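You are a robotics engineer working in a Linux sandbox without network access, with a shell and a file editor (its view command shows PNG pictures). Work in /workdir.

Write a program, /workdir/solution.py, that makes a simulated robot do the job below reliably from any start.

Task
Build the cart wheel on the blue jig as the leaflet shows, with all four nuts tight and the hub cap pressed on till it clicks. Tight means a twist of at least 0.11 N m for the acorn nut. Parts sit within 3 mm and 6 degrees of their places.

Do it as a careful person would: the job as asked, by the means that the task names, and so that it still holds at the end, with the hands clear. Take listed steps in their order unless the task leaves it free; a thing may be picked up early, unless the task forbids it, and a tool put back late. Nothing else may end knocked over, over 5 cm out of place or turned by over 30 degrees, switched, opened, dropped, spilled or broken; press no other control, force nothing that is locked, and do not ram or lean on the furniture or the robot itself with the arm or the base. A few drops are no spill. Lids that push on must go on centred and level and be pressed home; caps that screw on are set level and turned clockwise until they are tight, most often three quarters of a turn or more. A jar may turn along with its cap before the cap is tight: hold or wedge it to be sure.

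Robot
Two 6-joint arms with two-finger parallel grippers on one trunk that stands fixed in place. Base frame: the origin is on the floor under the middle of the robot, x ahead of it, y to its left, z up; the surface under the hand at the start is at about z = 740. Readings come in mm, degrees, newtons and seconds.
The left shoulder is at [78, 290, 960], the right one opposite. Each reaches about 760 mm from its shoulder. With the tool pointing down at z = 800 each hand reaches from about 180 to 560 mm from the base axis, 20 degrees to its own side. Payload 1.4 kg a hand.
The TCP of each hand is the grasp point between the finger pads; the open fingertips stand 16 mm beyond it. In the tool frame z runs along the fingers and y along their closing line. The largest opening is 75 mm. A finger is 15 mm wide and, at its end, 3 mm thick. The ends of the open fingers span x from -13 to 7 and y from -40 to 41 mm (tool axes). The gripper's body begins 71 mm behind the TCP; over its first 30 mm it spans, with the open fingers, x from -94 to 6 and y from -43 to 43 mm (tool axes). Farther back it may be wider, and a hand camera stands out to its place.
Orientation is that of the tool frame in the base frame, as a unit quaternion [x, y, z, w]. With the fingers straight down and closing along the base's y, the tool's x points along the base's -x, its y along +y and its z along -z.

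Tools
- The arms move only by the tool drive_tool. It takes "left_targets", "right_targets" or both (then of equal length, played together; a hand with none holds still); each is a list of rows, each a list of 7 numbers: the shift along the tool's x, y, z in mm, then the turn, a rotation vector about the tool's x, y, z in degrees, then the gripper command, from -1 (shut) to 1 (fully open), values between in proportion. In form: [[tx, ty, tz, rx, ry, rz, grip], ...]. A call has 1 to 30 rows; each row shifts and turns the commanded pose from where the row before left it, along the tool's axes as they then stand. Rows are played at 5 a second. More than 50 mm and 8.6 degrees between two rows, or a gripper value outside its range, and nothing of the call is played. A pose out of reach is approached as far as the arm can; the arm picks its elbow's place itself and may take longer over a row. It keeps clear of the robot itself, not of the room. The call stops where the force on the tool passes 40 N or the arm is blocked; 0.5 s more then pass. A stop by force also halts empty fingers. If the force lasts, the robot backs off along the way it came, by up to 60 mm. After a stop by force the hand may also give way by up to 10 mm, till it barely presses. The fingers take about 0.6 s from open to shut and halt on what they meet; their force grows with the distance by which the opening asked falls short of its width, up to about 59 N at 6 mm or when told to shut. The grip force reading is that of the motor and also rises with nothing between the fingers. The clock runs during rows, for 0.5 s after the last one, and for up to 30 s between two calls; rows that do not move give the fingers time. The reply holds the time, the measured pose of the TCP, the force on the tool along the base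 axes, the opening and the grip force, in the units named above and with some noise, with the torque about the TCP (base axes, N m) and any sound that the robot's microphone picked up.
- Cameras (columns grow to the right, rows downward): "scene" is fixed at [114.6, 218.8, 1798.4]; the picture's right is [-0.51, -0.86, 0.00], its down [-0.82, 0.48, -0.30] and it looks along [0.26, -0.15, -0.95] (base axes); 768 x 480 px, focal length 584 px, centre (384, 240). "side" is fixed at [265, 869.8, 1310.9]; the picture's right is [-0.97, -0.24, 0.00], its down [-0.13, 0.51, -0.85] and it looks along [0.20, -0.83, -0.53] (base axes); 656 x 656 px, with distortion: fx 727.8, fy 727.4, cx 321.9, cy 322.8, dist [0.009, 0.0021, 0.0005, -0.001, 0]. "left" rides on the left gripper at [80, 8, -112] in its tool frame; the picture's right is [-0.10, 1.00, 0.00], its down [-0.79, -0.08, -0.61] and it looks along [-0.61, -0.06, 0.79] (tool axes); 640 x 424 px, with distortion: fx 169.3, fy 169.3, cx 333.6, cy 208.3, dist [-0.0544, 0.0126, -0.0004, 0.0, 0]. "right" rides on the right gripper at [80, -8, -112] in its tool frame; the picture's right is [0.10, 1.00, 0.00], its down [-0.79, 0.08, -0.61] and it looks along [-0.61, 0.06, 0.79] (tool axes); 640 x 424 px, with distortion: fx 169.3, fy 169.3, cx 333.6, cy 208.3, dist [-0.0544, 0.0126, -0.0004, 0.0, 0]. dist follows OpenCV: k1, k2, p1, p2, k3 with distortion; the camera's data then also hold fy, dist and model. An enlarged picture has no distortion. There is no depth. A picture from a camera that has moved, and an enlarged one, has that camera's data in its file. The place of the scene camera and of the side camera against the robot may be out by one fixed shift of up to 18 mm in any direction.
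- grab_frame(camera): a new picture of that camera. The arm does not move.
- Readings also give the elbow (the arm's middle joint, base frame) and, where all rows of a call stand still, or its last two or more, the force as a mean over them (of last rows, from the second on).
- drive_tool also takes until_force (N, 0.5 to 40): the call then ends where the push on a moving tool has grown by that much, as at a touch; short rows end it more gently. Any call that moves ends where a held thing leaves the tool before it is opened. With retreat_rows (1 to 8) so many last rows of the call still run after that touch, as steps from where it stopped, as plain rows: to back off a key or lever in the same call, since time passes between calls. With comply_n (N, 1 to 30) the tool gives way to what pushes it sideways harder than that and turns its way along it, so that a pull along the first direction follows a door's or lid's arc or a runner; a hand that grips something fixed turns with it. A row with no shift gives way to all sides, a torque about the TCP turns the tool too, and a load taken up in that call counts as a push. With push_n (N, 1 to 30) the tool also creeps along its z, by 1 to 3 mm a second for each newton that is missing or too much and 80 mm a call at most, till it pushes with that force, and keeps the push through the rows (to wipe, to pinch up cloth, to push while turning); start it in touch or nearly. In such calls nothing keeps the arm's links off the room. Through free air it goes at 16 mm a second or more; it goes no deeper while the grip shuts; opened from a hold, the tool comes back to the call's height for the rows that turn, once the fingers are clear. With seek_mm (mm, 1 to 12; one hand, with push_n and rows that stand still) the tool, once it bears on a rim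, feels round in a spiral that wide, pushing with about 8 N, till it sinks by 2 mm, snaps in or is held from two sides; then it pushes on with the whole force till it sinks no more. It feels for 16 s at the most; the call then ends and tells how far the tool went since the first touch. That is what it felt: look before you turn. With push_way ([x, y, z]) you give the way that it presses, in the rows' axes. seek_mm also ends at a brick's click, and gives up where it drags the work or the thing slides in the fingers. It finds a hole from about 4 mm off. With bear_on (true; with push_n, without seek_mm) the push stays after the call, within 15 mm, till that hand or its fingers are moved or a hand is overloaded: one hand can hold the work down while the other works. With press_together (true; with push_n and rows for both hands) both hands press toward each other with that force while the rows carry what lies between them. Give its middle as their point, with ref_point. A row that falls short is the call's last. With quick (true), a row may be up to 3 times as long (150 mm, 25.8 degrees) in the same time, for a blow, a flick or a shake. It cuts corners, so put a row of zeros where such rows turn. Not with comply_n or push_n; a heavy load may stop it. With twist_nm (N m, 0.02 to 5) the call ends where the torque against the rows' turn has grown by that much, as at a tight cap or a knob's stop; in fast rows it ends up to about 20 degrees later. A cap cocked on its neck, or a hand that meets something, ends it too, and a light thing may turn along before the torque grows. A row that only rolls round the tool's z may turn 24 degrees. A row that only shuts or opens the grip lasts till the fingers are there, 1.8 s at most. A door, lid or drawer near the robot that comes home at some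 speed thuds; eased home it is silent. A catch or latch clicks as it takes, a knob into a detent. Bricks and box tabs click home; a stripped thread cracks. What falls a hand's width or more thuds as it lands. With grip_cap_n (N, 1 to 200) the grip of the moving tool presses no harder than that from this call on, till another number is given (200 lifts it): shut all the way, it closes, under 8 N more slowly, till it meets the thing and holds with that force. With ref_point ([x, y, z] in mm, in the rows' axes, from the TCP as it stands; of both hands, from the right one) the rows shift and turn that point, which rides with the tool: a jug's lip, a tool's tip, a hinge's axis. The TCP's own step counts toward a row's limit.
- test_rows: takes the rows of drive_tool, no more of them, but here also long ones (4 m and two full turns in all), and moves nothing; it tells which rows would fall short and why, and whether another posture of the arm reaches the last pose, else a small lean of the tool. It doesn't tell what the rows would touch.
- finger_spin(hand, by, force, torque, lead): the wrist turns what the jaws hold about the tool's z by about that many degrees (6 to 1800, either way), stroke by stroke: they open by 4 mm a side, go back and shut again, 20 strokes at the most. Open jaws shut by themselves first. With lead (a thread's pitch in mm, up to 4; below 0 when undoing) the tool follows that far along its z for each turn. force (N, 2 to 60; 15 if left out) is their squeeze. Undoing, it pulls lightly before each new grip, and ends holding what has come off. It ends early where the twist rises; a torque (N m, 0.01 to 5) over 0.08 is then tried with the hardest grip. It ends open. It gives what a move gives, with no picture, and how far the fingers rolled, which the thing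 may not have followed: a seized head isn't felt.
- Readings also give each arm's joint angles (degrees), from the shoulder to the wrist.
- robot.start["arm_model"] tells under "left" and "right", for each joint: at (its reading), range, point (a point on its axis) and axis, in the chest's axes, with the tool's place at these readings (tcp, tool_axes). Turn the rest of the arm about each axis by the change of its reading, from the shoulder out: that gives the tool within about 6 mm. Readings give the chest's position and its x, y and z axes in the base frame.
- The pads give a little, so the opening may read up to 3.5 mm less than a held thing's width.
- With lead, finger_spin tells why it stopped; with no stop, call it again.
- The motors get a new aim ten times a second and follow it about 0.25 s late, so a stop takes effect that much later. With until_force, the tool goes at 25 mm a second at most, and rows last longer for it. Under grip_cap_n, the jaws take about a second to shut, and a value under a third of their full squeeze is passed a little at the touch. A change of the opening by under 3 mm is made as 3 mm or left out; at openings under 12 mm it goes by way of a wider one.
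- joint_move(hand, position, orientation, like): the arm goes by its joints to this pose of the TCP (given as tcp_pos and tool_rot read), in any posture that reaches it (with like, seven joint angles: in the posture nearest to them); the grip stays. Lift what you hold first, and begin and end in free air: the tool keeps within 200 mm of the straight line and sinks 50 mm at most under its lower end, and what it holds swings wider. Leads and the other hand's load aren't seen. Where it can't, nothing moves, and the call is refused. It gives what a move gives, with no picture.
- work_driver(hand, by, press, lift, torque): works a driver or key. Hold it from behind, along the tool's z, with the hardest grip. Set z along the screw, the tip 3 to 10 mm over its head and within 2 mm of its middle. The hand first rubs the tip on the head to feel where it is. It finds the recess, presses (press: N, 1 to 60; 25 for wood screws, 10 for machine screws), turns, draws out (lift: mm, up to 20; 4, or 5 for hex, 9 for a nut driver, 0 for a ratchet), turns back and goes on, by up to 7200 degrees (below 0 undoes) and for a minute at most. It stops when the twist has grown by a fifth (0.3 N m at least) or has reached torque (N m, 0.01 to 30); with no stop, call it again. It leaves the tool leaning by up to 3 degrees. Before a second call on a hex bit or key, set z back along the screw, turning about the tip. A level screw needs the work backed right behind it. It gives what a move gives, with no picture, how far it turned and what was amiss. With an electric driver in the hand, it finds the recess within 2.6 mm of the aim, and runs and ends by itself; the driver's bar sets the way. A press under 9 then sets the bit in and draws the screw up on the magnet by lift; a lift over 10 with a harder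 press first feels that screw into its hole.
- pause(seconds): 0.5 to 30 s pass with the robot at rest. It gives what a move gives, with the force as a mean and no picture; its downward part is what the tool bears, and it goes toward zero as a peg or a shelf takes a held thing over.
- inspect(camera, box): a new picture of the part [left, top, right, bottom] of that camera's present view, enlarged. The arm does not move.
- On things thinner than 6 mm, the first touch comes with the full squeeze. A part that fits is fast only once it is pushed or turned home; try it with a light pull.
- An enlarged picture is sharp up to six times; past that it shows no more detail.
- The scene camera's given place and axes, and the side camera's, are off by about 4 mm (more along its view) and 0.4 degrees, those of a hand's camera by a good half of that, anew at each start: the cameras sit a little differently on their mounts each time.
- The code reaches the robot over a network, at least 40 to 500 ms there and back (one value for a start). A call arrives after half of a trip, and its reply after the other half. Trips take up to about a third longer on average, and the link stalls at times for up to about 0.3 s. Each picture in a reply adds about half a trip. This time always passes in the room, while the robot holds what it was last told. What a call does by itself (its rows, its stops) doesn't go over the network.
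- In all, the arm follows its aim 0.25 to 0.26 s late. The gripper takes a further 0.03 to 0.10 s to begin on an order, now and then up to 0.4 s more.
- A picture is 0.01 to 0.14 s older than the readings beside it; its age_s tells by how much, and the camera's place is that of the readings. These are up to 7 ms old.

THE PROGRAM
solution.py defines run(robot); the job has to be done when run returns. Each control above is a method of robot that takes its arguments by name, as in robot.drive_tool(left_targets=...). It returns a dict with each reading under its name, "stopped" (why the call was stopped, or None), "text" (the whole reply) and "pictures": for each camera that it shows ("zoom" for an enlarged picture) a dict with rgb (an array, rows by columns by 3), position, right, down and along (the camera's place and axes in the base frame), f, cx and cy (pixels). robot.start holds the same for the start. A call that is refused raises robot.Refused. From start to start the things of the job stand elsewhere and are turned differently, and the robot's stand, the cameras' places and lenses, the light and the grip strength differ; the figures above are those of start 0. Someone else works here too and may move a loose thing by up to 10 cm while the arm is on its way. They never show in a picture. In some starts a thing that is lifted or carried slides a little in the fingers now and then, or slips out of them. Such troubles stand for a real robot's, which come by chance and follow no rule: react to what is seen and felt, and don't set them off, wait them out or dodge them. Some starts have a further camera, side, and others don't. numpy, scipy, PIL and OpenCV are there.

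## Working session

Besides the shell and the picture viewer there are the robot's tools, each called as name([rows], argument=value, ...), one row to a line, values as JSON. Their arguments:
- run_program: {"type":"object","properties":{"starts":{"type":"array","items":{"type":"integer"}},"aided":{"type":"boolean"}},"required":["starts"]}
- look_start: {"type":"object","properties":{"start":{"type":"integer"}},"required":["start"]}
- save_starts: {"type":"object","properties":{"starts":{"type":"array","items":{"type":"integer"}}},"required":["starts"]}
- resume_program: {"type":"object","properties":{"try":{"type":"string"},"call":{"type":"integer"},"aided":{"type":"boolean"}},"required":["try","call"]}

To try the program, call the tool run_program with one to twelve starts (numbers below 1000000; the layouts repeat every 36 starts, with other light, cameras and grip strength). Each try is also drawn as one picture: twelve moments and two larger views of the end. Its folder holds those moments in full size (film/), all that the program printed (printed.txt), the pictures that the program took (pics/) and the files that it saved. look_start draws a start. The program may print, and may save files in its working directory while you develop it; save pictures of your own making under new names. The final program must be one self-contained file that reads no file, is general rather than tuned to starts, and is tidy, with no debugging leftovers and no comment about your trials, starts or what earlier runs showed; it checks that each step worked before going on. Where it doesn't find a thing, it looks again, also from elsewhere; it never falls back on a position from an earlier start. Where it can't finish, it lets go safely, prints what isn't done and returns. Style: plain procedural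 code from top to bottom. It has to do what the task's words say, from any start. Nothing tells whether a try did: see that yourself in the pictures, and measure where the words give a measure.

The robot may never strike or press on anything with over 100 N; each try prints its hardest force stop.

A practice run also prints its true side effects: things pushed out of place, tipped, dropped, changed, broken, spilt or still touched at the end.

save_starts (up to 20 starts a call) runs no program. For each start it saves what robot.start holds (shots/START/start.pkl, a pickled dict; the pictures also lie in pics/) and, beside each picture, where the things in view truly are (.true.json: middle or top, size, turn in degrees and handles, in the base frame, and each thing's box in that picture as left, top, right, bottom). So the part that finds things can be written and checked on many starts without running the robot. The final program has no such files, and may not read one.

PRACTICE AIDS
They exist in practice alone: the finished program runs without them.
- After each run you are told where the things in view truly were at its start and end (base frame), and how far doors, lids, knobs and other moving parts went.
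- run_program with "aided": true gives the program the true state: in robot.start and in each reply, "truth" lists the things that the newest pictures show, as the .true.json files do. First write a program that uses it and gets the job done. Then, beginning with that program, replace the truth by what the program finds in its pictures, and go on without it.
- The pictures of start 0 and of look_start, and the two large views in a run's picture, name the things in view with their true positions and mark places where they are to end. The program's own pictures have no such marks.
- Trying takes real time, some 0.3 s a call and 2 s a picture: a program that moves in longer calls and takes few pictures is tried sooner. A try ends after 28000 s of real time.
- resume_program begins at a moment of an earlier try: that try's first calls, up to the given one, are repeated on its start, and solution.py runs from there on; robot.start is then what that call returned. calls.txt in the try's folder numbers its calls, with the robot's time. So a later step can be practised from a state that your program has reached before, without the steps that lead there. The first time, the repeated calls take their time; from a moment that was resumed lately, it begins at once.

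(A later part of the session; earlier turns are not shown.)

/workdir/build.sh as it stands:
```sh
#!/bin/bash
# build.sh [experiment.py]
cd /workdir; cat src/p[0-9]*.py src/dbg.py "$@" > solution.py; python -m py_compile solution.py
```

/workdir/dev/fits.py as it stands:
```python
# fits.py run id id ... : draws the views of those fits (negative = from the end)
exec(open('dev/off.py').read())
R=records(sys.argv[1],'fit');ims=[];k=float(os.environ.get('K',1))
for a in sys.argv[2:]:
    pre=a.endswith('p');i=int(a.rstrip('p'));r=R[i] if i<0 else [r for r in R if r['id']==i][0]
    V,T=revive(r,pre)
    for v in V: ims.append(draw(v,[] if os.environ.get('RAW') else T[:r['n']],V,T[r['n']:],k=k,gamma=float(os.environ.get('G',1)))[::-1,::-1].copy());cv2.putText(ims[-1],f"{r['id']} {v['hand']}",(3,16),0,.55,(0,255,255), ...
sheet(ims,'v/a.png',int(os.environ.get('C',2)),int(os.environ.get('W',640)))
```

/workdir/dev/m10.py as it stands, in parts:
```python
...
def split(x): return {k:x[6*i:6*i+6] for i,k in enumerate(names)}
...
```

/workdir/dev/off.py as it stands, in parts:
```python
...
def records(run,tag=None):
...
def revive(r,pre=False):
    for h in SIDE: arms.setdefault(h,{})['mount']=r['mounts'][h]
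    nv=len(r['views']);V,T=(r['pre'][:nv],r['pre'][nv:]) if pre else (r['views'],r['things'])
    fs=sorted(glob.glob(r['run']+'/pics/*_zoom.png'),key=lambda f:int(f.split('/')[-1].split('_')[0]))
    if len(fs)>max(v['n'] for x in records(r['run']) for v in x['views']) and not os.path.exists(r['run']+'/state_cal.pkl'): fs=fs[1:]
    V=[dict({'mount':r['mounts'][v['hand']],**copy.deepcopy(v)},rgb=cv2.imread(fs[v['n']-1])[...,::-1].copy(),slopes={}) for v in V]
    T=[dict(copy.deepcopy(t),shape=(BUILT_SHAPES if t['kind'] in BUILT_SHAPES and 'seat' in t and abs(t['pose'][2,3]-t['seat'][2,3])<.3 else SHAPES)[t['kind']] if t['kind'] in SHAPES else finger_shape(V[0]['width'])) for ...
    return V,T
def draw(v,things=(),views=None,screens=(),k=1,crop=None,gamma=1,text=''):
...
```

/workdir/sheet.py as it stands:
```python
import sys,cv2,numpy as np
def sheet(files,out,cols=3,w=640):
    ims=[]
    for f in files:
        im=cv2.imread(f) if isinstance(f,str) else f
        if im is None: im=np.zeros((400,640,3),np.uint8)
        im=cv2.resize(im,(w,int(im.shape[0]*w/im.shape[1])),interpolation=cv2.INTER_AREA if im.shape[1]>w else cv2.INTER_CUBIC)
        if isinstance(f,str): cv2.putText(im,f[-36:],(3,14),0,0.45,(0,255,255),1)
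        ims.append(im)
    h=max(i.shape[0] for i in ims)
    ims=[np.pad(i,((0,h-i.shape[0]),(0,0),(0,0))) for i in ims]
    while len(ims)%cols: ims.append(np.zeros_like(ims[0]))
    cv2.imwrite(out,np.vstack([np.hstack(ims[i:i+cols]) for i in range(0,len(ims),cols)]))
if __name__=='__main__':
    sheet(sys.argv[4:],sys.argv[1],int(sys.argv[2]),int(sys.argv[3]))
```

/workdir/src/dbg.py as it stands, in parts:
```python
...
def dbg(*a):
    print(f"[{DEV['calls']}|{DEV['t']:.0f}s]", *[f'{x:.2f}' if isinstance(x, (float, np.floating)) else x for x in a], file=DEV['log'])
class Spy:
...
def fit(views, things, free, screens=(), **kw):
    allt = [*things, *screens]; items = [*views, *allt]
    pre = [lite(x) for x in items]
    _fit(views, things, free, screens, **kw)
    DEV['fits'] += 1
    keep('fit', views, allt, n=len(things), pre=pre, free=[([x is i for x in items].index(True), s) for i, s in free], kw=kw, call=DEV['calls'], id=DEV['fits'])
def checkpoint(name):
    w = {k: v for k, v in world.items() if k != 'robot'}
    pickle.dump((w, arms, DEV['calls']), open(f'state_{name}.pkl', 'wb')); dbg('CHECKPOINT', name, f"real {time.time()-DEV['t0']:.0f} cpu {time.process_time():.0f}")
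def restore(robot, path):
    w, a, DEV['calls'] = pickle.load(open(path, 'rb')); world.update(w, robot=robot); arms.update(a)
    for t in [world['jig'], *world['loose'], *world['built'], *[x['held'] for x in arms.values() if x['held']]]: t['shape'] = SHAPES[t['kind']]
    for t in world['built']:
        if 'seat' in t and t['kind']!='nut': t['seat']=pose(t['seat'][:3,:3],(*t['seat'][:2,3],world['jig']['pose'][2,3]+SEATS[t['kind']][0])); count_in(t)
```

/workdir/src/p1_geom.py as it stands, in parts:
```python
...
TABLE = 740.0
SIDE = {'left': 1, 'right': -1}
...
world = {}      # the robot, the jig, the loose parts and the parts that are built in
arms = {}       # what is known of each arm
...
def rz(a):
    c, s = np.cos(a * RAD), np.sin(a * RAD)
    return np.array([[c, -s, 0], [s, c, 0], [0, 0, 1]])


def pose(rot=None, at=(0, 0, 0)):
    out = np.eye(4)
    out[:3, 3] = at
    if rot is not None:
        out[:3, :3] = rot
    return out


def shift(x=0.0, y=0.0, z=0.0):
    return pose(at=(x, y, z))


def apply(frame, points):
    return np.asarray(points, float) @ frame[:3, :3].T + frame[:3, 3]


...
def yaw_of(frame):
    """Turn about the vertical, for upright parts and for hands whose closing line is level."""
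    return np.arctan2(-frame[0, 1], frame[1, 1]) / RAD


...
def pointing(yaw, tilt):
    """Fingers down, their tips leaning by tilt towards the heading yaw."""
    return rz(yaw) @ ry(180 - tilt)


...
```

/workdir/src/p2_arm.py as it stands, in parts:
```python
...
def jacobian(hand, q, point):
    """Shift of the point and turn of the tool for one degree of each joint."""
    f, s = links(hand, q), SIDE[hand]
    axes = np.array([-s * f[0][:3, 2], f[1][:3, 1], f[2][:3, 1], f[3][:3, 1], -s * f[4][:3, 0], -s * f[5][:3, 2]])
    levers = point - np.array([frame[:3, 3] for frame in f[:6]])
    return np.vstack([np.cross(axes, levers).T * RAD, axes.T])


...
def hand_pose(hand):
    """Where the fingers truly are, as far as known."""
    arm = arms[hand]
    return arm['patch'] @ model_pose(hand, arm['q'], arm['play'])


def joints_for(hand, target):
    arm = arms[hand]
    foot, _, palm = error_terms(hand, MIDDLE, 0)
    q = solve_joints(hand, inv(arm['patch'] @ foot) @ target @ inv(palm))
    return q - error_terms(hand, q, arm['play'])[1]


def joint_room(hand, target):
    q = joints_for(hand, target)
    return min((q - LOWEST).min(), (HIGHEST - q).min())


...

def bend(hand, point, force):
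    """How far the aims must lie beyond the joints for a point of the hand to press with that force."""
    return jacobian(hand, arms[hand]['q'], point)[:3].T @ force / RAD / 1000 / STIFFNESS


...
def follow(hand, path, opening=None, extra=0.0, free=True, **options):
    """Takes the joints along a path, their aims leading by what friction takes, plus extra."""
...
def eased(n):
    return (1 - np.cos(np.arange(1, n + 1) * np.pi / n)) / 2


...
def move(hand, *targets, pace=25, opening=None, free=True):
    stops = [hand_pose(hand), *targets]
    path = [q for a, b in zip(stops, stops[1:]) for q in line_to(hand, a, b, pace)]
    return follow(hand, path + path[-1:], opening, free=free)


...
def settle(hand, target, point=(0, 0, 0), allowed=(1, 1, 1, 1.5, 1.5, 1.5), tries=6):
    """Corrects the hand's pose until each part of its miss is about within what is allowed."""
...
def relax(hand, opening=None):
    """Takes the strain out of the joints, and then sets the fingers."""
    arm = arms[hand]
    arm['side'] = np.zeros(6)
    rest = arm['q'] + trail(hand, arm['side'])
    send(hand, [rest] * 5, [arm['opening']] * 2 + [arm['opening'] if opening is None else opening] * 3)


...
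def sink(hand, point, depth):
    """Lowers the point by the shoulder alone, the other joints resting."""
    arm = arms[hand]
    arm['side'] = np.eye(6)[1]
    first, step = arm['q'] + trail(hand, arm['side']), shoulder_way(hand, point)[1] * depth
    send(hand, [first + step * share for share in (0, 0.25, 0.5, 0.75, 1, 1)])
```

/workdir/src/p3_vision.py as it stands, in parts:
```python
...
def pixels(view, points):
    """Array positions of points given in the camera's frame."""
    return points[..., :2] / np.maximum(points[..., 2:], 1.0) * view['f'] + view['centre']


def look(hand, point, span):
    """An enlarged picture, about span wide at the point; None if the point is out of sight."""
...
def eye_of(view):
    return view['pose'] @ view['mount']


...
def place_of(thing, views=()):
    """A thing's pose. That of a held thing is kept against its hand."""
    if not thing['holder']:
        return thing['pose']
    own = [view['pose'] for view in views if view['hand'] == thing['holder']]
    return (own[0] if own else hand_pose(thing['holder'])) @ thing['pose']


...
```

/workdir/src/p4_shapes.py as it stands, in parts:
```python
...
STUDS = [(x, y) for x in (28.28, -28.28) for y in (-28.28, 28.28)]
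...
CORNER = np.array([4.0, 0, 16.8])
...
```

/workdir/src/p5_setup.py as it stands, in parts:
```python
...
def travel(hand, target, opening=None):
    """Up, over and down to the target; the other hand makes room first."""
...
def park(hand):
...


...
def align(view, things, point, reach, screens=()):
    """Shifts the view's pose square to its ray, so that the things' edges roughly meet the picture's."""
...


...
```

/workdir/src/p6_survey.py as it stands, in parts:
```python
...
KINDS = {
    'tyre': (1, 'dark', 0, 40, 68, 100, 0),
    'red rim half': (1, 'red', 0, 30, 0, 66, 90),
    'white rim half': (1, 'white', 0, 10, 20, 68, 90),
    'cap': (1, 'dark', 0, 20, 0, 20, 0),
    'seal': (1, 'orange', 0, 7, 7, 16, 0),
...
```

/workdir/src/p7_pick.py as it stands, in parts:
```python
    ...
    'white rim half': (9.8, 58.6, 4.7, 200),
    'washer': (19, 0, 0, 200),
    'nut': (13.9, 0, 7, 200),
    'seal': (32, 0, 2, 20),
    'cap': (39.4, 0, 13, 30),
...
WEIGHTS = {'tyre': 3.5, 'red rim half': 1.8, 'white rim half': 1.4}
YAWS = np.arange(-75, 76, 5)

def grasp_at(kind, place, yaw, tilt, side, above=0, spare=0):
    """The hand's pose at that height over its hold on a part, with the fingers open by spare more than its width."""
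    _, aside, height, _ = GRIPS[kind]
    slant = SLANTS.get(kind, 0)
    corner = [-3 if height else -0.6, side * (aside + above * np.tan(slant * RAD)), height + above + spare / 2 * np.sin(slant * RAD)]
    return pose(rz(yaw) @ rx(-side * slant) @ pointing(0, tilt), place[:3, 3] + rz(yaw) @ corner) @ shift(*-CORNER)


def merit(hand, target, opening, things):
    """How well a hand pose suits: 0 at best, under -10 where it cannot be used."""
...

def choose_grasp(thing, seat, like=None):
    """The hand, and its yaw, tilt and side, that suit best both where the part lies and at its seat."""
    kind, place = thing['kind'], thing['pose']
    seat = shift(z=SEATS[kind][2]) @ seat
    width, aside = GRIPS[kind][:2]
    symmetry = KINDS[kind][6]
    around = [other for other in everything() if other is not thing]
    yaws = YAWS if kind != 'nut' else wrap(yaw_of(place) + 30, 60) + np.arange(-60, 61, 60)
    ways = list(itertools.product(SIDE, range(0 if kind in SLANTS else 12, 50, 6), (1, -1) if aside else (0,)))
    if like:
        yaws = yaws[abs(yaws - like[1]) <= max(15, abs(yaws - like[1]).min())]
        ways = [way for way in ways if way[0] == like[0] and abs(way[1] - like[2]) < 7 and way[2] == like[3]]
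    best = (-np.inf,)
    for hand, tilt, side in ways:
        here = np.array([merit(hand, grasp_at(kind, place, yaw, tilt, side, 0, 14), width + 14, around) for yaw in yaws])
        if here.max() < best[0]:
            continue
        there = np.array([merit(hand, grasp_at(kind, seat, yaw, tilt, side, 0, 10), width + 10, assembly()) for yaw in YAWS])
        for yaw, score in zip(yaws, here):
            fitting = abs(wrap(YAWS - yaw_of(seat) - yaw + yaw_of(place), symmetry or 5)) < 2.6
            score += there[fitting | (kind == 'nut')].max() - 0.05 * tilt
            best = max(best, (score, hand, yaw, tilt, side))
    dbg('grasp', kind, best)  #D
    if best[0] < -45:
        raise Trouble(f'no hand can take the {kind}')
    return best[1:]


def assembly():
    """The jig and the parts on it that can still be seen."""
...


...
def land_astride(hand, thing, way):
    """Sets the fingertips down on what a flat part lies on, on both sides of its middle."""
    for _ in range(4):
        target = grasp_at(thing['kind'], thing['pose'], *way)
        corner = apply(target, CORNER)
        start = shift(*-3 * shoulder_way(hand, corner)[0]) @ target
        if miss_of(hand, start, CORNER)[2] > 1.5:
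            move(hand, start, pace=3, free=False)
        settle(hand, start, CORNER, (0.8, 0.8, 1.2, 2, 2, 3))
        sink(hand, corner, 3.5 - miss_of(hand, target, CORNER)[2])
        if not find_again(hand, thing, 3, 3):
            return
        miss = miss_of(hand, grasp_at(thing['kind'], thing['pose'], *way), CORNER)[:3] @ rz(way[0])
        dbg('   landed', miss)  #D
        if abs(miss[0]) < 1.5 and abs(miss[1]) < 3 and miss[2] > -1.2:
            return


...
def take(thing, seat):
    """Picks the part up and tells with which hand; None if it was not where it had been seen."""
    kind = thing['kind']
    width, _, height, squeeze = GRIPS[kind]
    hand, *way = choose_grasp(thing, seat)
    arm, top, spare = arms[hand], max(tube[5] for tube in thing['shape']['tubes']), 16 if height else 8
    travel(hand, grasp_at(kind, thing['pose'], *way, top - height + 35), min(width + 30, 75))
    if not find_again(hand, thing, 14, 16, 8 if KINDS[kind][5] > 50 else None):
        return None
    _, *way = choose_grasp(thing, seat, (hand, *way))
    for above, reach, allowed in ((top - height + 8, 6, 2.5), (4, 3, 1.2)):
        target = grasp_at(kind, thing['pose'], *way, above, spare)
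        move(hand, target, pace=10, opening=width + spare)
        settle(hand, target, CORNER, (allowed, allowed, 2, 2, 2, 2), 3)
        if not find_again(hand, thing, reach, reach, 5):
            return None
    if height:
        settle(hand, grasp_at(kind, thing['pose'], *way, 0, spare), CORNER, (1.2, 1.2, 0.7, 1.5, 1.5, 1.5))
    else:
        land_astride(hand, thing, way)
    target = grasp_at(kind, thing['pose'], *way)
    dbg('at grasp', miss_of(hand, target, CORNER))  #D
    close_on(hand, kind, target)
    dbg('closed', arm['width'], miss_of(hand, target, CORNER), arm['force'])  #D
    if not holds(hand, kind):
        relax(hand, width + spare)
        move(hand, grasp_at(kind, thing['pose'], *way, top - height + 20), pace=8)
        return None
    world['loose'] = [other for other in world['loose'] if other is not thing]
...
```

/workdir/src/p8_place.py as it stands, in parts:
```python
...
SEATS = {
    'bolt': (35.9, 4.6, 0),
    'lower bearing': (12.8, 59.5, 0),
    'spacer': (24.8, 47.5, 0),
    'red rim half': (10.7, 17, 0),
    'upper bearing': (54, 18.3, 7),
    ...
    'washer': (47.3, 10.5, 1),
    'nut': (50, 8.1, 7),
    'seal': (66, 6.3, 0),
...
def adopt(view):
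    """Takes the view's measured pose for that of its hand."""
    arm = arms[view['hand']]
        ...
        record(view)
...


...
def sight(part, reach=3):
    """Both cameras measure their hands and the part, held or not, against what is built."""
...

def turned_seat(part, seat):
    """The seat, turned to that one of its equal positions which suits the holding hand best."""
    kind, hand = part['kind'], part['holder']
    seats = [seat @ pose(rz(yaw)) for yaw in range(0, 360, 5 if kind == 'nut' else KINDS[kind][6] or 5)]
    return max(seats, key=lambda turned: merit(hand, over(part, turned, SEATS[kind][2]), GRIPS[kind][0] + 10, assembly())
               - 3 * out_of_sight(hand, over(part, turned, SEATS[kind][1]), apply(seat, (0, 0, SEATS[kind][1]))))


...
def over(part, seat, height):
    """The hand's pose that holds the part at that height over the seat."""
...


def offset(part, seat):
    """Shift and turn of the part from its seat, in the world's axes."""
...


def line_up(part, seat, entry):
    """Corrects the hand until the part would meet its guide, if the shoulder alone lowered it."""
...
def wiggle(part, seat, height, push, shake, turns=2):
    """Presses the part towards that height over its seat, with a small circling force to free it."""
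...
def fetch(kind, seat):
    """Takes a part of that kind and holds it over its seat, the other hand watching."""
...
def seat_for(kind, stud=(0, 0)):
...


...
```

```bash
cd /workdir && cat > dev/e13.py <<'E'
def run(robot):
    restore(Spy(robot),'/workdir/runs/013_start8/state_survey.pkl')
    jig=world['jig'];hand='left';park('right')
    spot=apply(jig['pose'],(-68,35,10))
    for tilt in (0,-8,10,20,30,42,52):
        target=pose(pointing(-25,tilt),spot)@shift(*-CORNER)
        dbg('tilt',tilt,joint_room(hand,target))
        if joint_room(hand,target)<-2: continue
        def see():
            v=look(hand,apply(jig['pose'],(-10,0,25)),260)
            align(v,[jig],jig['pose'][:3,3],5);fit([v],[jig],[(v,[4,4,4,1,1,1])]);adopt(v)
            h=inv(jig['pose'])@hand_pose(hand)
            dbg('   ',jig['match'],jig['count'],'corner z',[apply(h,CORNER+[0,s*arms[hand]['width']/2,0])[2]-10 for s in (1,-1)],'up in tool',h[2,:3],'tcp z',h[2,3]-10,arms[hand]['force'])
        if tilt==0: travel(hand,shift(z=40)@target,4)
        move(hand,shift(z=25)@target,shift(z=8)@target,pace=8);see()
        settle(hand,shift(z=5)@target,CORNER,(2,2,1,2,2,3))
        sink(hand,spot,11);see()
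        sink(hand,spot,6);see()
        relax(hand);see()
        move(hand,shift(z=25)@hand_pose(hand),pace=8)
E
./build.sh dev/e13.py; ls runs/013_start8/*.pkl; python -c "import pickle;print('call',pickle.load(open('runs/013_start8/state_survey.pkl','rb'))[2])"
```

```text
runs/013_start8/state_cal.pkl
runs/013_start8/state_hover.pkl
runs/013_start8/state_survey.pkl
runs/013_start8/state_took.pkl
runs/013_start8/views.pkl
call 105
```

resume_program(try="013_start8", call=105)

```text
start 8: the program ran to its end; ended at 218 s after 72 calls; force stops 0; side effects: none; picture: runs/029_start8/film.png
truly, at the start (base frame, mm): 
truly, at the end (base frame, mm):
```

```bash
cd /workdir && ./lg | head -90
```

```text
[106|128s] tilt 0 16.04
[109|135s] 0.81 104 corner z [(12.145490947972576), (12.131766638427848)] up in tool [-0.01 0. -1.] tcp z 28.96 [2.1 -0.6 5.]
[117|144s] 0.81 109 corner z [(8.897296364297357), (8.895116433503098)] up in tool [-0.03 0. -1.] tcp z 25.81 [-5. 3.4 6.4]
[119|146s] 0.76 110 corner z [(8.808174010221297), (8.806477334322743)] up in tool [-0.03 0. -1.] tcp z 25.72 [-1.2 0.7 5.6]
[121|148s] 0.78 109 corner z [(8.762992700215559), (8.762962067988429)] up in tool [-0.03 0. -1.] tcp z 25.68 [3.8 -1.3 0.6]
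[122|150s] tilt -8 -12.48
[122|150s] tilt 10 37.87
[124|153s] 0.73 133 corner z [(12.111232705512442), (12.12827819753231)] up in tool [-0.2 -0.01 -0.98] tcp z 29.38 [1.2 0.5 6.6]
[130|160s] 0.75 140 corner z [(1.8451094712964071), (1.8335349722660546)] up in tool [-0.18 0. -0.98] tcp z 19.09 [-3.8 2.7 6.8]
[132|162s] 0.76 140 corner z [(1.827731884261599), (1.8132084064146845)] up in tool [-0.18 0. -0.98] tcp z 19.07 [-0.8 1.6 6.3]
[134|164s] 0.76 140 corner z [(1.8377123789817773), (1.8231110112385416)] up in tool [-0.18 0. -0.98] tcp z 19.08 [-0.9 1.1 -0.1]
[135|166s] tilt 20 56.47
[137|169s] 0.75 157 corner z [(3.3512319070710035), (3.3523182005994343)] up in tool [-0.34 -0. -0.94] tcp z 20.51 [0.5 0.2 1.7]
[140|172s] 0.74 151 corner z [(2.2048136666239593), (2.2023113184047034)] up in tool [-0.33 0. -0.94] tcp z 19.39 [-2.2 1.3 7.3]
[142|174s] 0.76 153 corner z [(2.195595643633947), (2.1909955026276684)] up in tool [-0.33 0. -0.94] tcp z 19.38 [-3.8 2.6 6.]
[144|176s] 0.72 154 corner z [(2.3791952121361426), (2.371466279848086)] up in tool [-0.33 0. -0.95] tcp z 19.56 [-1. 0.2 0.8]
[145|178s] tilt 30 62.17
[147|181s] 0.67 178 corner z [(5.764052567423612), (5.768190974989331)] up in tool [-0.5 -0. -0.87] tcp z 22.32 [0.9 0.6 2.2]
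[149|183s] 0.66 170 corner z [(2.7107202784812614), (2.709633646524516)] up in tool [-0.49 0. -0.87] tcp z 19.31 [-4.1 2.2 7.4]
[151|186s] 0.69 170 corner z [(2.7637772799147804), (2.761314591797042)] up in tool [-0.49 0. -0.87] tcp z 19.37 [-4.9 2.3 6.7]
[153|188s] 0.71 170 corner z [(2.2134548832578957), (2.210327463313245)] up in tool [-0.49 0. -0.87] tcp z 18.79 [-3. 1.6 2.4]
[154|190s] tilt 42 48.00
[156|193s] 0.67 226 corner z [(8.202149405875133), (8.19730216193679)] up in tool [-0.66 0. -0.75] tcp z 23.43 [1.3 0.4 2.1]
[161|198s] 0.71 210 corner z [(2.1202160157525647), (2.1187104378955155)] up in tool [-0.67 0. -0.74] tcp z 17.30 [-5.5 3.4 8.9]
[163|200s] 0.73 210 corner z [(2.1793440127776833), (2.1776992268918267)] up in tool [-0.67 0. -0.75] tcp z 17.37 [-5.1 3.5 7.9]
[165|202s] 0.75 210 corner z [(2.2080575084696648), (2.2058344414343054)] up in tool [-0.67 0. -0.75] tcp z 17.40 [-2.9 0.4 3.7]
[166|204s] tilt 52 38.04
[168|207s] 0.67 268 corner z [(8.38024128578278), (8.392420309275359)] up in tool [-0.79 -0. -0.61] tcp z 21.87 [0.7 -0.4 2.2]
[172|212s] 0.65 225 corner z [(2.2549831955470694), (2.2568018187679453)] up in tool [-0.79 -0. -0.62] tcp z 15.80 [-5.7 3.6 8.3]
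[174|214s] 0.65 225 corner z [(2.208504958560102), (2.2097750400750584)] up in tool [-0.79 -0. -0.62] tcp z 15.75 [-7. 3.8 9.4]
[176|216s] 0.63 225 corner z [(2.1270567453759366), (2.1309471791564594)] up in tool [-0.79 -0. -0.62] tcp z 15.66 [-1.1 -0.1 -0.3]
```

```bash
cd /workdir && cat > /tmp/r.py <<'E'
exec(open('dev/off.py').read())
import json
w,a,_=pickle.load(open('runs/028_start8/state_14.pkl','rb'));world.update(w);arms.update(a)
for h in arms: arms[h]['patch']=np.eye(4)
Y=np.arange(-130,131,5)
def span(hand,stud,tilt):
    ok=np.array([joint_room(hand,pose(pointing(y,tilt),(*stud,TABLE+60))@shift(*-CORNER))>3 for y in Y])
    return (int(Y[ok].min()),int(Y[ok].max())) if ok.any() else None
for jig in ((500,20),(520,85),(520,20)):
  for s in STUDS:
    st=np.add(jig,s)
    for hand in SIDE:
        print(jig,np.round(st),hand,'%.0f'%norm(st-[60,300*SIDE[hand]]),*[f'{t}:{span(hand,st,t)}' for t in (12,24,36,42,48,54)])
for f in sorted(glob.glob('shots/*/*scene.true.json')+glob.glob('shots/*/pics/*scene.true.json')):
    T=json.load(open(f));T=T if isinstance(T,list) else T['things']
    print(f.split('/')[1],[t['centre'][:2] for t in T if 'jig' in t['name']],[[int(x) for x in t['centre'][:2]] for t in T if 'nut' in t['name']])
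E
python /tmp/r.py
```

```text
(500, 20) [528.  -8.] left 561 12:None 24:(-75, 10) 36:(-95, 30) 42:(-100, 35) 48:(-100, 35) 54:(-105, 35)
(500, 20) [528.  -8.] right 552 12:None 24:(-25, 90) 36:(-40, 100) 42:(-40, 105) 48:(-40, 105) 54:(-40, 105)
(500, 20) [528.  48.] left 532 12:None 24:(-100, 50) 36:(-105, 50) 42:(-105, 50) 48:(-105, 50) 54:(-105, 50)
(500, 20) [528.  48.] right 584 12:None 24:None 36:(-15, 90) 42:(-25, 95) 48:(-25, 100) 54:(-30, 100)
(500, 20) [472.  -8.] left 514 12:(-130, 60) 24:(-125, 50) 36:(-120, 45) 42:(-120, 45) 48:(-115, 45) 54:(-115, 45)
(500, 20) [472.  -8.] right 505 12:(-70, 130) 24:(-60, 130) 36:(-55, 125) 42:(-50, 120) 48:(-50, 120) 54:(-45, 120)
(500, 20) [472.  48.] left 483 12:(-130, 75) 24:(-130, 70) 36:(-125, 60) 42:(-120, 60) 48:(-115, 55) 54:(-115, 50)
(500, 20) [472.  48.] right 539 12:None 24:(-30, 110) 36:(-35, 115) 42:(-35, 115) 48:(-35, 115) 54:(-35, 115)
(520, 85) [548.  57.] left 546 12:None 24:(-85, 35) 36:(-95, 45) 42:(-100, 45) 48:(-100, 50) 54:(-100, 50)
(520, 85) [548.  57.] right 605 12:None 24:None 36:(-5, 75) 42:(-15, 85) 48:(-20, 90) 54:(-25, 95)
(520, 85) [548. 113.] left 523 12:(-55, 55) 24:(-100, 60) 36:(-100, 60) 42:(-100, 60) 48:(-100, 60) 54:(-100, 60)
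(520, 85) [548. 113.] right 640 12:None 24:None 36:None 42:(10, 70) 48:(0, 80) 54:(-10, 90)
(520, 85) [492.  57.] left 496 12:(-130, 75) 24:(-125, 70) 36:(-120, 60) 42:(-115, 55) 48:(-115, 55) 54:(-110, 55)
(520, 85) [492.  57.] right 560 12:None 24:(-10, 90) 36:(-25, 105) 42:(-30, 110) 48:(-30, 110) 54:(-30, 110)
(520, 85) [492. 113.] left 470 12:(-125, 85) 24:(-120, 80) 36:(-115, 70) 42:(-110, 70) 48:(-110, 65) 54:(-105, 60)
(520, 85) [492. 113.] right 598 12:None 24:None 36:(0, 90) 42:(-10, 95) 48:(-15, 100) 54:(-15, 105)
(520, 20) [548.  -8.] left 577 12:None 24:(-45, -20) 36:(-85, 25) 42:(-95, 30) 48:(-95, 30) 54:(-100, 35)
(520, 20) [548.  -8.] right 569 12:None 24:(-5, 70) 36:(-30, 90) 42:(-35, 95) 48:(-35, 100) 54:(-40, 100)
(520, 20) [548.  48.] left 549 12:None 24:(-85, 30) 36:(-95, 45) 42:(-100, 45) 48:(-100, 45) 54:(-100, 45)
(520, 20) [548.  48.] right 600 12:None 24:None 36:(-10, 80) 42:(-15, 90) 48:(-20, 95) 54:(-25, 95)
(520, 20) [492.  -8.] left 530 12:None 24:(-110, 40) 36:(-115, 45) 42:(-115, 45) 48:(-115, 45) 54:(-110, 40)
(520, 20) [492.  -8.] right 521 12:(-70, 130) 24:(-55, 120) 36:(-50, 120) 42:(-50, 115) 48:(-45, 115) 54:(-45, 115)
(520, 20) [492.  48.] left 500 12:(-130, 75) 24:(-125, 65) 36:(-115, 60) 42:(-115, 55) 48:(-115, 55) 54:(-110, 50)
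(520, 20) [492.  48.] right 555 12:None 24:(-15, 95) 36:(-30, 105) 42:(-30, 110) 48:(-30, 110) 54:(-35, 110)
1 [] [[457, -306]]
10 [] [[434, -337]]
11 [] [[456, -345]]
12 [] [[452, -320]]
13 [] [[462, -313]]
15 [] [[450, -334]]
16 [] [[550, -276]]
17 [] [[374, -302]]
18 [] [[525, -364]]
3 [] [[530, -269]]
4 [] [[446, -344]]
5 [] [[477, -297]]
6 [] [[428, -350]]
7 [] [[323, -333]]
9 [] [[362, -292]]
```

```bash
cd /workdir && python - <<'E'
p='src/p7_pick.py';s=open(p).read()
s=s.replace("'washer': (19, 0, 0, 200)","'washer': (19, 0, 1.1, 200)").replace("'nut': (13.9, 0, 7, 200)","'nut': (13.9, 0, 5, 200)").replace("'seal': (32, 0, 2, 20)","'seal': (32, 0, 2.8, 20)")
s=s.replace("corner = [-3 if height else -0.6,","corner = [1 if kind == 'washer' else -3,")
s=s.replace("16 if height else 8","8 if kind == 'washer' else 16")
s=s.replace("""    if height:
        settle(hand, grasp_at(kind, thing['pose'], *way, 0, spare), CORNER, (1.2, 1.2, 0.7, 1.5, 1.5, 1.5))
    else:
        land_astride(hand, thing, way)
""","""    if kind == 'washer':
        land_astride(hand, thing, way)
    else:
        settle(hand, grasp_at(kind, thing['pose'], *way, 0, spare), CORNER, (1.2, 1.2, 0.7, 1.5, 1.5, 1.5))
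""")
s=s.replace("abs(miss[1]) < 3 and miss[2] > -1.2","abs(miss[1]) < 2 and miss[2] > -0.8").replace("((top - height + 8, 6, 2.5), (4, 3, 1.2))","((top - height + 8, 6, 2.5), (4, 3, 1.2))")
s=s.replace("""            score += there[fitting | (kind == 'nut')].max() - 0.05 * tilt
""","""            score += there[fitting].max() if kind != 'nut' else best_swing(there)[0]
            score -= 0.05 * tilt
""")
s=s.replace("""def choose_grasp(""",'''def best_swing(merits):
    """Worth, first yaw and last yaw of the best clockwise swing by a whole number of a nut's flats."""
    return max((merits[first:first + n + 1].min() + n / 2, YAWS[first + n], YAWS[first])
               for n in (12, 24) for first in range(len(YAWS) - n))


def choose_grasp(''')
s=s.replace("YAWS = np.arange(-75, 76, 5)","YAWS = np.arange(-100, 101, 5)")
open(p,'w').write(s)
p='src/p2_arm.py';s=open(p).read()
s=s.replace('''def bend(hand, point, force):
    """How far the aims must lie beyond the joints for a point of the hand to press with that force."""
    return jacobian(hand, arms[hand]['q'], point)[:3].T''','''def bend(hand, point, force, q=None):
    """How far the aims must lie beyond the joints for a point of the hand to press with that force."""
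    return jacobian(hand, arms[hand]['q'] if q is None else q, point)[:3].T''')
open(p,'w').write(s)
p='src/p8_place.py';s=open(p).read()
s=s.replace("'nut': (50, 8.1, 7)","'nut': (50.3, 7.8, 7)")
s=s.replace("""    seats = [seat @ pose(rz(yaw)) for yaw in range(0, 360, 5 if kind == 'nut' else KINDS[kind][6] or 5)]
""","""    if kind == 'nut':
        return facing(part, seat, swing_of(part, seat)[0])
    seats = [seat @ pose(rz(yaw)) for yaw in range(0, 360, KINDS[kind][6] or 5)]
""")
s=s.replace('''def turned_seat(''','''def facing(part, seat, yaw):
    """The seat, turned so that the hand holds the part on it with that yaw."""
    return seat @ pose(rz(yaw - yaw_of(over(part, seat, 0))))


def swing_of(nut, seat):
    """The hand's first and last yaw in a stroke that turns the nut."""
    others = [thing for thing in assembly() if thing is not nut]
    return best_swing(np.array([merit(nut['holder'], over(nut, facing(nut, seat, yaw), 0), 26, others) for yaw in YAWS]))[1:]


def turned_seat(''')
open(p,'w').write(s)
E
cat > dev/e14.py <<'E'
def swing(hand, seat, angle, step, push=0, **options):
    start, point = hand_pose(hand), seat[:3, 3]
    path = [joints_for(hand, seat @ pose(rz(angle * share)) @ inv(seat) @ start) for share in eased(int(abs(angle) / step) + 2)]
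    path += path[-1:]
    return follow(hand, path, extra=[bend(hand, point, [0, 0, -push], q) for q in path], free=not push, **options)
def run(robot):
    restore(Spy(robot),'/workdir/runs/028_start8/state_14.pkl')
    part, seat = fetch('nut', seat_for('nut', STUDS[0]))
    hand=part['holder'];arm=arms[hand];entry=SEATS['nut'][1]
    first,last=swing_of(part,seat);dbg('swing',first,last)
    checkpoint('over')
    move(hand, over(part, seat, entry + 5), pace=6)
    line_up(part, seat, entry)
    checkpoint('lined')
    sink(hand, place_of(part)[:3, 3], offset(part, seat)[2] - entry + 5)
    sight(part);dbg('sunk',offset(part,seat),arm['force'])
    wiggle(part,seat,entry-5,2,1)
    sight(part);dbg('wiggled',offset(part,seat),arm['force'])
    checkpoint('on')
    for k in range((first-last)//30):
        swing(hand,seat,-30,4,3,twist_nm=0.3)
        sight(part);dbg('turned',offset(part,seat),arm['force'],arm['moment'],arm['width'])
    checkpoint('turned')
E
./build.sh dev/e14.py;python -c "import pickle;print('call',pickle.load(open('runs/028_start8/state_14.pkl','rb'))[2])"
```

```text
call 709
```

resume_program(try="028_start8", call=709)

```text
start 8: the program ran to its end; ended at 987 s after 35 calls; force stops 0; side effects: cw nut is still touched; picture: runs/030_start8/film.png
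truly, at the start (base frame, mm): 
truly, at the end (base frame, mm): red rim half middle [510.0, 25.0, 778.0], turned -90.0 degrees; white rim half middle [509.0, 25.0, 793.0], turned -92.0 degrees; ribbed cart tire middle [510.0, 25.0, 776.0], turned -88.0 degrees; flanged bearing middle [510.0, 25.0, 801.0], turned -38.0 degrees; orange dust seal middle [355.0, -344.0, 744.0], turned -58.0 degrees; rim bolt middle [538.0, 53.0, 788.0], turned -30.0 degrees; yellow zinc washer middle [481.0, 54.0, 789.0], turned -134.0 degrees; rim bolt middle [481.0, 53.0, 788.0], turned -89.0 degrees; yellow zinc washer middle [481.0, -2.0, 789.0], turned 171.0 degrees; rim bolt middle [538.0, -3.0, 788.0], turned -91.0 degrees; yellow zinc washer middle [538.0, 53.0, 789.0], turned -116.0 degrees; rim bolt middle [481.0, -3.0, 788.0], turned -90.0 degrees; yellow zinc washer middle [537.0, -3.0, 789.0], turned -100.0 degrees; acorn nut middle [411.0, -379.0, 751.0], turned 7.0 degrees; acorn nut middle [567.0, -431.0, 751.0], turned 38.0 degrees; acorn nut middle [539.0, -8.0, 810.0], turned 110.0 degrees
```

```bash
cd /workdir && ./lg | head -90; python dev/fits.py $(ls -t runs | head -1) -1 -7
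```

```text
[709|0s] grasp nut ((2.0499110475478575), 'right', (-79.19358587338678), 24, 0)
[711|941s] find_again nut 0.74 105 [-1.72 2.32 -2.88 -0.04 0.96 17.66]
[711|941s] grasp nut ((-0.7783564266802401), 'right', (-61.53126435074816), 24, 0)
[713|944s] find_again nut 0.72 113 [1.62 -0.89 0.24 -0.25 0.67 1.74]
[715|946s] find_again nut 0.83 126 [1.09 -0.19 0.98 -0.36 0.82 -0.8]
[718|950s] at grasp [-0.84 -0.74 0.33 0.77 0.27 -0.29]
[719|952s] closed 13.10 [-0.84 -0.7 0.24 0.79 0.22 -0.39] [1.1 0.7 0.4]
[721|954s] in hand 13.10 0.75 69 [-0.02 0.6 0.37 -0.23 0. -0.04] [-0.5 0.6 -3.]
[726|966s] sight 8 [('upp', 0.67, 166), ('whi', 0.98, 267), ('nut', 0.73, 61)] [0.03 -0.85 -0.63 0.18 -0. 0.13] [-0.18 -0.66 -0.06] [-0.88 -1.51 -3.8]
[726|966s] swing 80 20
[726|966s] CHECKPOINT over real 333 cpu 3
[729|969s] sight 11 [('upp', 0.64, 156), ('whi', 0.99, 263), ('nut', 0.72, 64)] [0.02 -0.34 -0.33 0.3 0.02 -0.38] [0.4 -0.06 -0.21] [-1.91 -1.74 -1.93]
[730|971s] line 1 2.19 [0.68 -0.38 0. -0.34 0.4 -1.05]
[732|971s] sight 14 [('upp', 0.6, 157), ('whi', 0.98, 255), ('nut', 0.68, 64)] [0.02 -0.06 -0.01 -0.21 0.03 -0.04] [0.06 -0.04 0.05] [-0.36 0.21 -0.49]
[732|971s] line 0 2.77 [0.32 -0.25 0. -0.14 0.36 -1.07]
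[732|971s] CHECKPOINT lined real 343 cpu 4
[735|974s] sight 17 [('upp', 0.61, 159), ('whi', 0.98, 251), ('nut', 0.64, 64)] [0.03 -0.06 0.01 -0.14 0.02 0.37] [0.03 0.16 0.01] [-0.25 0.01 -0.52]
[735|974s] sunk [2.11 0.86 7.81 0.01 0.31 -0.7] [-2.6 -2.1 2.2]
[738|979s] sight 20 [('upp', 0.56, 159), ('whi', 0.99, 250), ('nut', 0.68, 64)] [-0.01 -0.24 -0.11 0.01 -0.03 -0.18] [0.26 0.02 -0.11] [0.02 0.45 -0.23]
[738|979s] wiggled [2.37 1.43 7.63 0.07 0.46 -1.15] [-5.3 -3.1 1.8]
[738|979s] CHECKPOINT on real 360 cpu 5
[741|983s] sight 22 [('upp', 0.61, 191), ('whi', 0.97, 237), ('nut', 0.77, 55)] [0.02 0.37 0.14 0.23 0.01 0.08] [-0.1 -0.01 0.14] [0.22 -0.52 0.92]
[741|983s] turned [2.96 -1.11 7.81 0.57 0.62 -30.66] [2.5 2.4 1.5] [-0.02 0.05 0.08] 13.10
[744|987s] sight 25 [('upp', 0.79, 208), ('whi', 0.95, 219), ('nut', 0.73, 56)] [-0.04 -0.83 -0.22 -0.87 0.02 -0.62] [0.05 -0.17 0.42] [0.93 0.97 0.49]
[744|987s] turned [1.83 -3.42 7.68 1.51 -0.06 -60.88] [-0.1 -1.4 -1.2] [0.06 -0.06 0.04] 13.10
[744|987s] CHECKPOINT turned real 377 cpu 7
```

View /workdir/v/a.png

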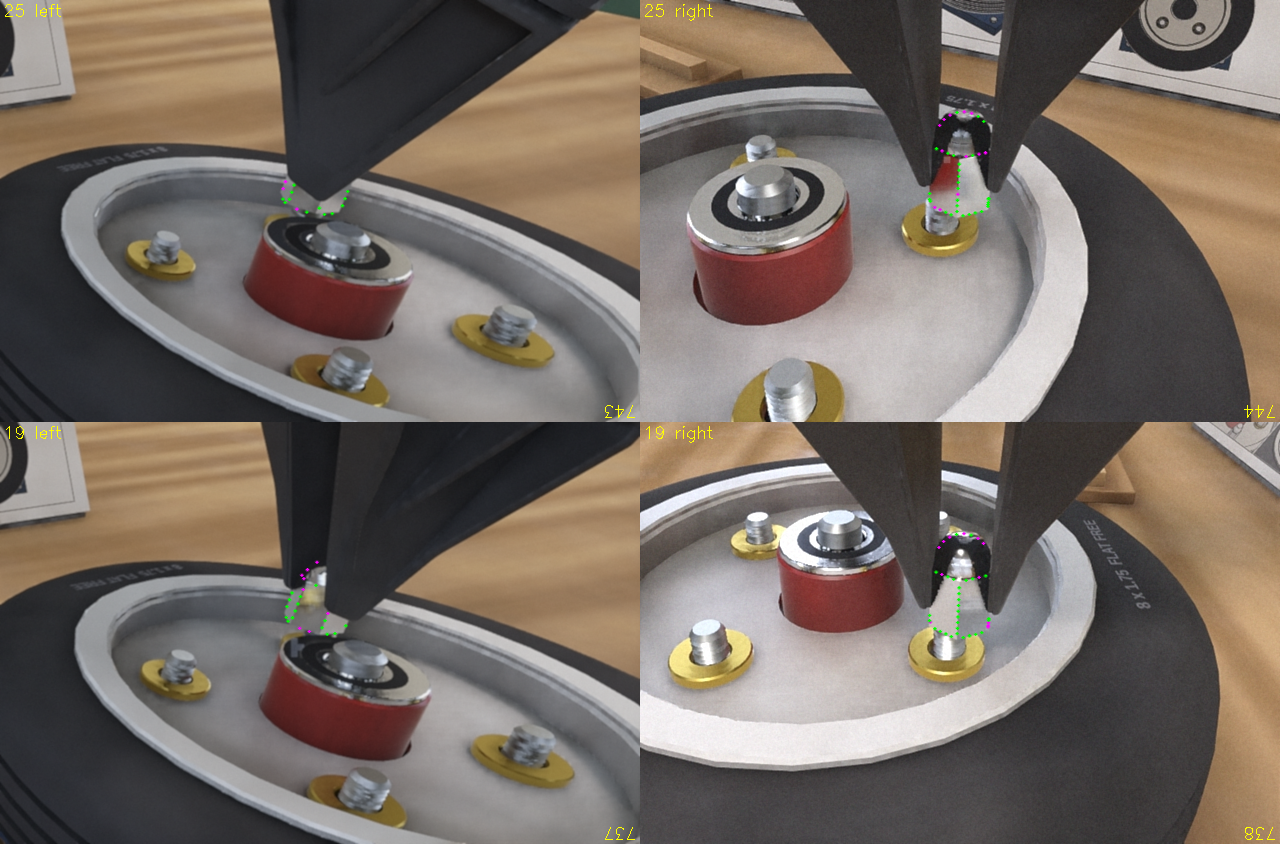

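```bash
cd /workdir && cat > /tmp/z.py <<'E'
exec(open('dev/off.py').read())
R=records(sys.argv[1],'fit');ims=[]
for a in sys.argv[2:]:
    r=[r for r in R if r['id']==int(a)][0];V,T=revive(r)
    for v in V:
        t=T[0];c=pixels(v,apply(inv(eye_of(v)),place_of(t,V)[:3,3]));k=3
        near=[u for u in T[1:] if u['kind'] in ('bolt','washer') and norm(u['pose'][:2,3]-place_of(t,V)[:2,3])<15]
        im=draw(v,[] if os.environ.get('RAW') else [t,*near],V,[u for u in T[1:] if not any(u is x for x in near)],k=k,gamma=float(os.environ.get('G',1)))
        im=cv2.getRectSubPix(im,(420,420),(float(c[0]*k),float(c[1]*k)))[::-1,::-1].copy();cv2.putText(im,f"{a} {v['hand']}",(3,16),0,.55,(0,255,255),1);ims.append(im)
sheet(ims,'v/a.png',int(os.environ.get('C',4)),int(os.environ.get('W',400)))
E
cp /tmp/z.py dev/close.py; python dev/close.py 030_start8 14 17
```

```text
(no output)
```

View /workdir/v/a.png

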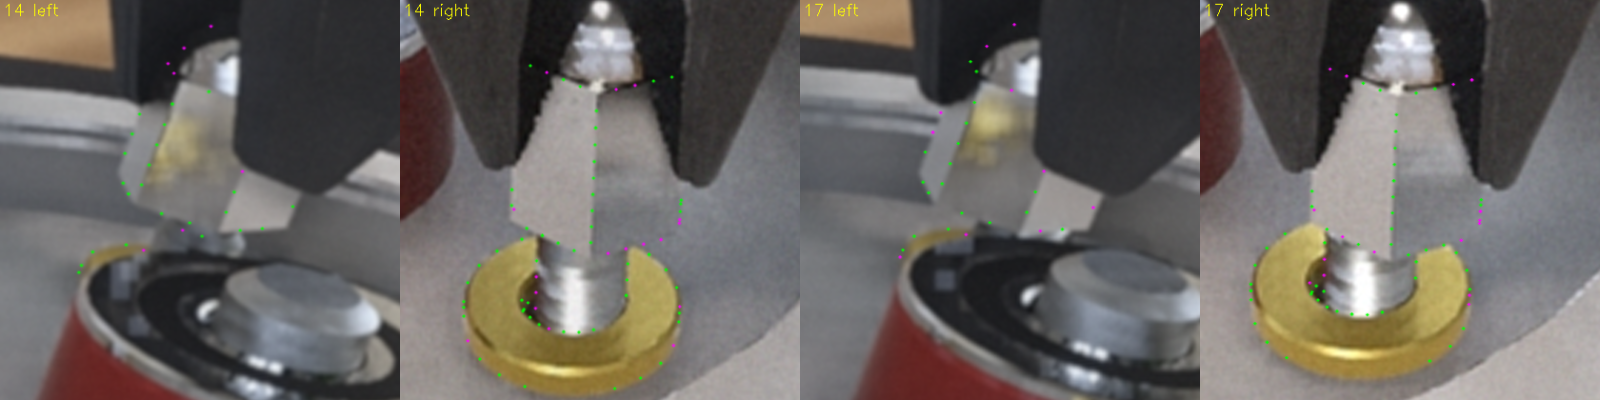

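```bash
cd /workdir && python - <<'E'
s=open('dev/e14.py').read()
s=s[:s.index('def run')]+'''
def run(robot):
    restore(Spy(robot),'/workdir/runs/030_start8/state_lined.pkl')
    hand='right';arm=arms[hand];part=arm['held'];entry=SEATS['nut'][1]
    seat=turned_seat(part,seat_for('nut',STUDS[0]))
    for k in range(7):
        if k:
            move(hand, over(part, seat, entry + 5), pace=6,free=False)
            line_up(part, seat, entry)
        for j in range(4):
            q=arm['q'].copy()
            sink(hand, place_of(part)[:3, 3], max(offset(part, seat)[2] - entry,0) + 1.5)
            sight(part);m=offset(part,seat);dbg('SUNK',m,arm['force'],arm['q']-q)
            if norm(m[:2])>1.6 and m[2]<entry+.3: break
        if m[2]<entry-.8: break
    checkpoint('on')
'''
open('dev/e15.py','w').write(s)
E
./build.sh dev/e15.py
```

```text
(no output)
```

resume_program(try="030_start8", call=732)

```text
start 8: the program ran to its end; ended at 1072 s after 108 calls; force stops 0; side effects: cw nut is still touched; picture: runs/031_start8/film.png
truly, at the start (base frame, mm): 
truly, at the end (base frame, mm): red rim half middle [510.0, 25.0, 778.0], turned -90.0 degrees; white rim half middle [510.0, 25.0, 793.0], turned -91.0 degrees; ribbed cart tire middle [510.0, 25.0, 776.0], turned -88.0 degrees; flanged bearing middle [510.0, 25.0, 801.0], turned -38.0 degrees; orange dust seal middle [355.0, -344.0, 744.0], turned -58.0 degrees; rim bolt middle [538.0, 53.0, 788.0], turned -30.0 degrees; yellow zinc washer middle [482.0, 54.0, 789.0], turned -134.0 degrees; rim bolt middle [481.0, 53.0, 788.0], turned -89.0 degrees; yellow zinc washer middle [481.0, -2.0, 789.0], turned 172.0 degrees; rim bolt middle [539.0, -3.0, 788.0], turned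 -90.0 degrees; yellow zinc washer middle [538.0, 54.0, 789.0], turned -116.0 degrees; rim bolt middle [481.0, -3.0, 788.0], turned -90.0 degrees; yellow zinc washer middle [539.0, -3.0, 789.0], turned -101.0 degrees; acorn nut middle [411.0, -379.0, 751.0], turned 7.0 degrees; acorn nut middle [567.0, -431.0, 751.0], turned 38.0 degrees; acorn nut middle [539.0, -2.0, 810.0], turned 170.0 degrees
```

```bash
cd /workdir && ./lg | grep -v sight | head -90
```

```text
[735|974s] SUNK [2.28 1.86 10.8 0.91 0.06 -0.89] [-0.2 0. 0.9] [-0.06 0.38 -0.51 -0.07 -0.12 -0.05]
[738|977s] SUNK [2.19 1.68 8.16 0.23 0.45 -0.93] [0.3 0.6 1.4] [-0.04 0.9 -1.16 0.63 0.01 -0.02]
[741|980s] SUNK [3.26 2.33 7.75 -0.01 0.35 -0.96] [-8.3 -4. -0.5] [-0.05 0.16 -0.2 -0.14 0.04 0.03]
[745|985s] line 1 5.33 [0.67 0.27 0. 0.45 -0.37 -0.53]
[747|985s] line 0 5.07 [0.83 0.23 0. 0.29 -0.33 -0.75]
[750|988s] SUNK [1.79 0.72 12.13 0.19 -0.25 -0.92] [-4.3 -3.5 -0.1] [0.04 0.25 0.11 -0.05 0.04 -0.05]
[753|991s] SUNK [1.83 0.72 7.75 0.32 -0.02 -0.93] [-8.6 -5.2 -0.6] [-0.02 0.75 -0.49 0.07 -0.09 -0.03]
[759|998s] line 3 13.66 [5.14 1.63 7.66 0.23 -0.68 -2.05]
[764|1002s] line 3 10.55 [2.84 2.03 4.55 0.07 -1.32 5.84]
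[768|1006s] line 2 16.48 [4.74 2.41 10.48 0.65 -1.94 3.4]
[770|1006s] line 0 16.05 [3.04 1.12 10.05 0.3 -1.86 3.5]
[773|1008s] SUNK [8.81 4.19 18.38 0.53 -2. 3.27] [0.6 0.2 0.8] [-0.01 -0.91 3.26 -2.56 -0.06 0.1]
[776|1012s] SUNK [10.73 5.14 16.76 0.4 -2.4 3.42] [-1.8 -1.2 1.4] [0.03 0.93 -1.44 0.08 0.01 0.06]
[779|1015s] SUNK [9.91 4.71 9.94 0.24 -1.94 3.17] [1.1 0.7 1.3] [0.09 -0.06 1.08 -0.88 -0.03 -0.04]
[782|1018s] SUNK [15.87 8.32 17.19 1.41 -3.5 2.77] [-2.4 -2.3 0.3] [-0.03 -0.17 -0.47 -0.87 -0.1 0.01]
[788|1025s] line 3 7.68 [6.56 2.91 1.68 0.42 1.56 -10.24]
[793|1029s] line 3 18.66 [2.76 1.84 12.66 1.23 0.42 -4.18]
[797|1033s] line 2 9.58 [1.79 1.29 3.58 0.4 0.88 -5.18]
[799|1033s] line 0 10.53 [1.61 0.57 4.53 0.03 0.83 -5.17]
[802|1036s] SUNK [2.51 1.23 8.23 -0.39 1.49 -5.02] [-1.2 -0.8 0.5] [-0. 1.16 -0.14 -0.25 -0.11 0.07]
[805|1039s] SUNK [2.5 1.31 8.03 -0.22 1.46 -5.09] [-1.1 -0.6 0.3] [-0.04 0.6 -1.2 0.6 0. -0.02]
[810|1045s] line 2 4.65 [-0.35 0.21 0. -0.48 0.84 -1.26]
[812|1045s] line 0 4.50 [0.23 -0.05 0. -0.34 0.72 -1.4]
[815|1048s] SUNK [3.64 1.82 7.51 -0.2 0.53 -1.35] [2.9 2. 3.6] [0.04 1.75 -1.96 0.14 -0.05 -0.01]
[821|1055s] line 3 -0.75 [0.12 0.31 -2.75 -0.62 0.15 0.3]
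[826|1059s] line 3 0.12 [-0.33 0.21 -1.88 -0.8 0.62 -1.12]
[828|1059s] line 0 -0.01 [0.06 -0.05 -2.01 -0.63 0.5 -1.08]
[831|1062s] SUNK [0.48 0.37 6.67 -0.66 0.36 -1.18] [6.1 3.4 6.2] [-0.01 0.1 0.51 -0.58 -0.05 0.]
[834|1065s] SUNK [0.73 0.44 6.92 -0.48 0.38 -1.26] [-8.9 -4.9 0.3] [0.03 -0.07 0.22 -0.08 0.02 0.01]
[837|1068s] SUNK [0.74 0.45 6.92 -0.58 0.48 -1.18] [-9.1 -4.5 0.8] [0.02 0.31 -0.63 0.43 -0. -0.01]
[840|1072s] SUNK [0.61 0.4 6.85 -0.52 0.55 -1.35] [-1.6 -0.4 2.4] [0.02 0.36 -0.77 0.48 0.01 0.04]
[840|1072s] CHECKPOINT on real 243 cpu 22
```

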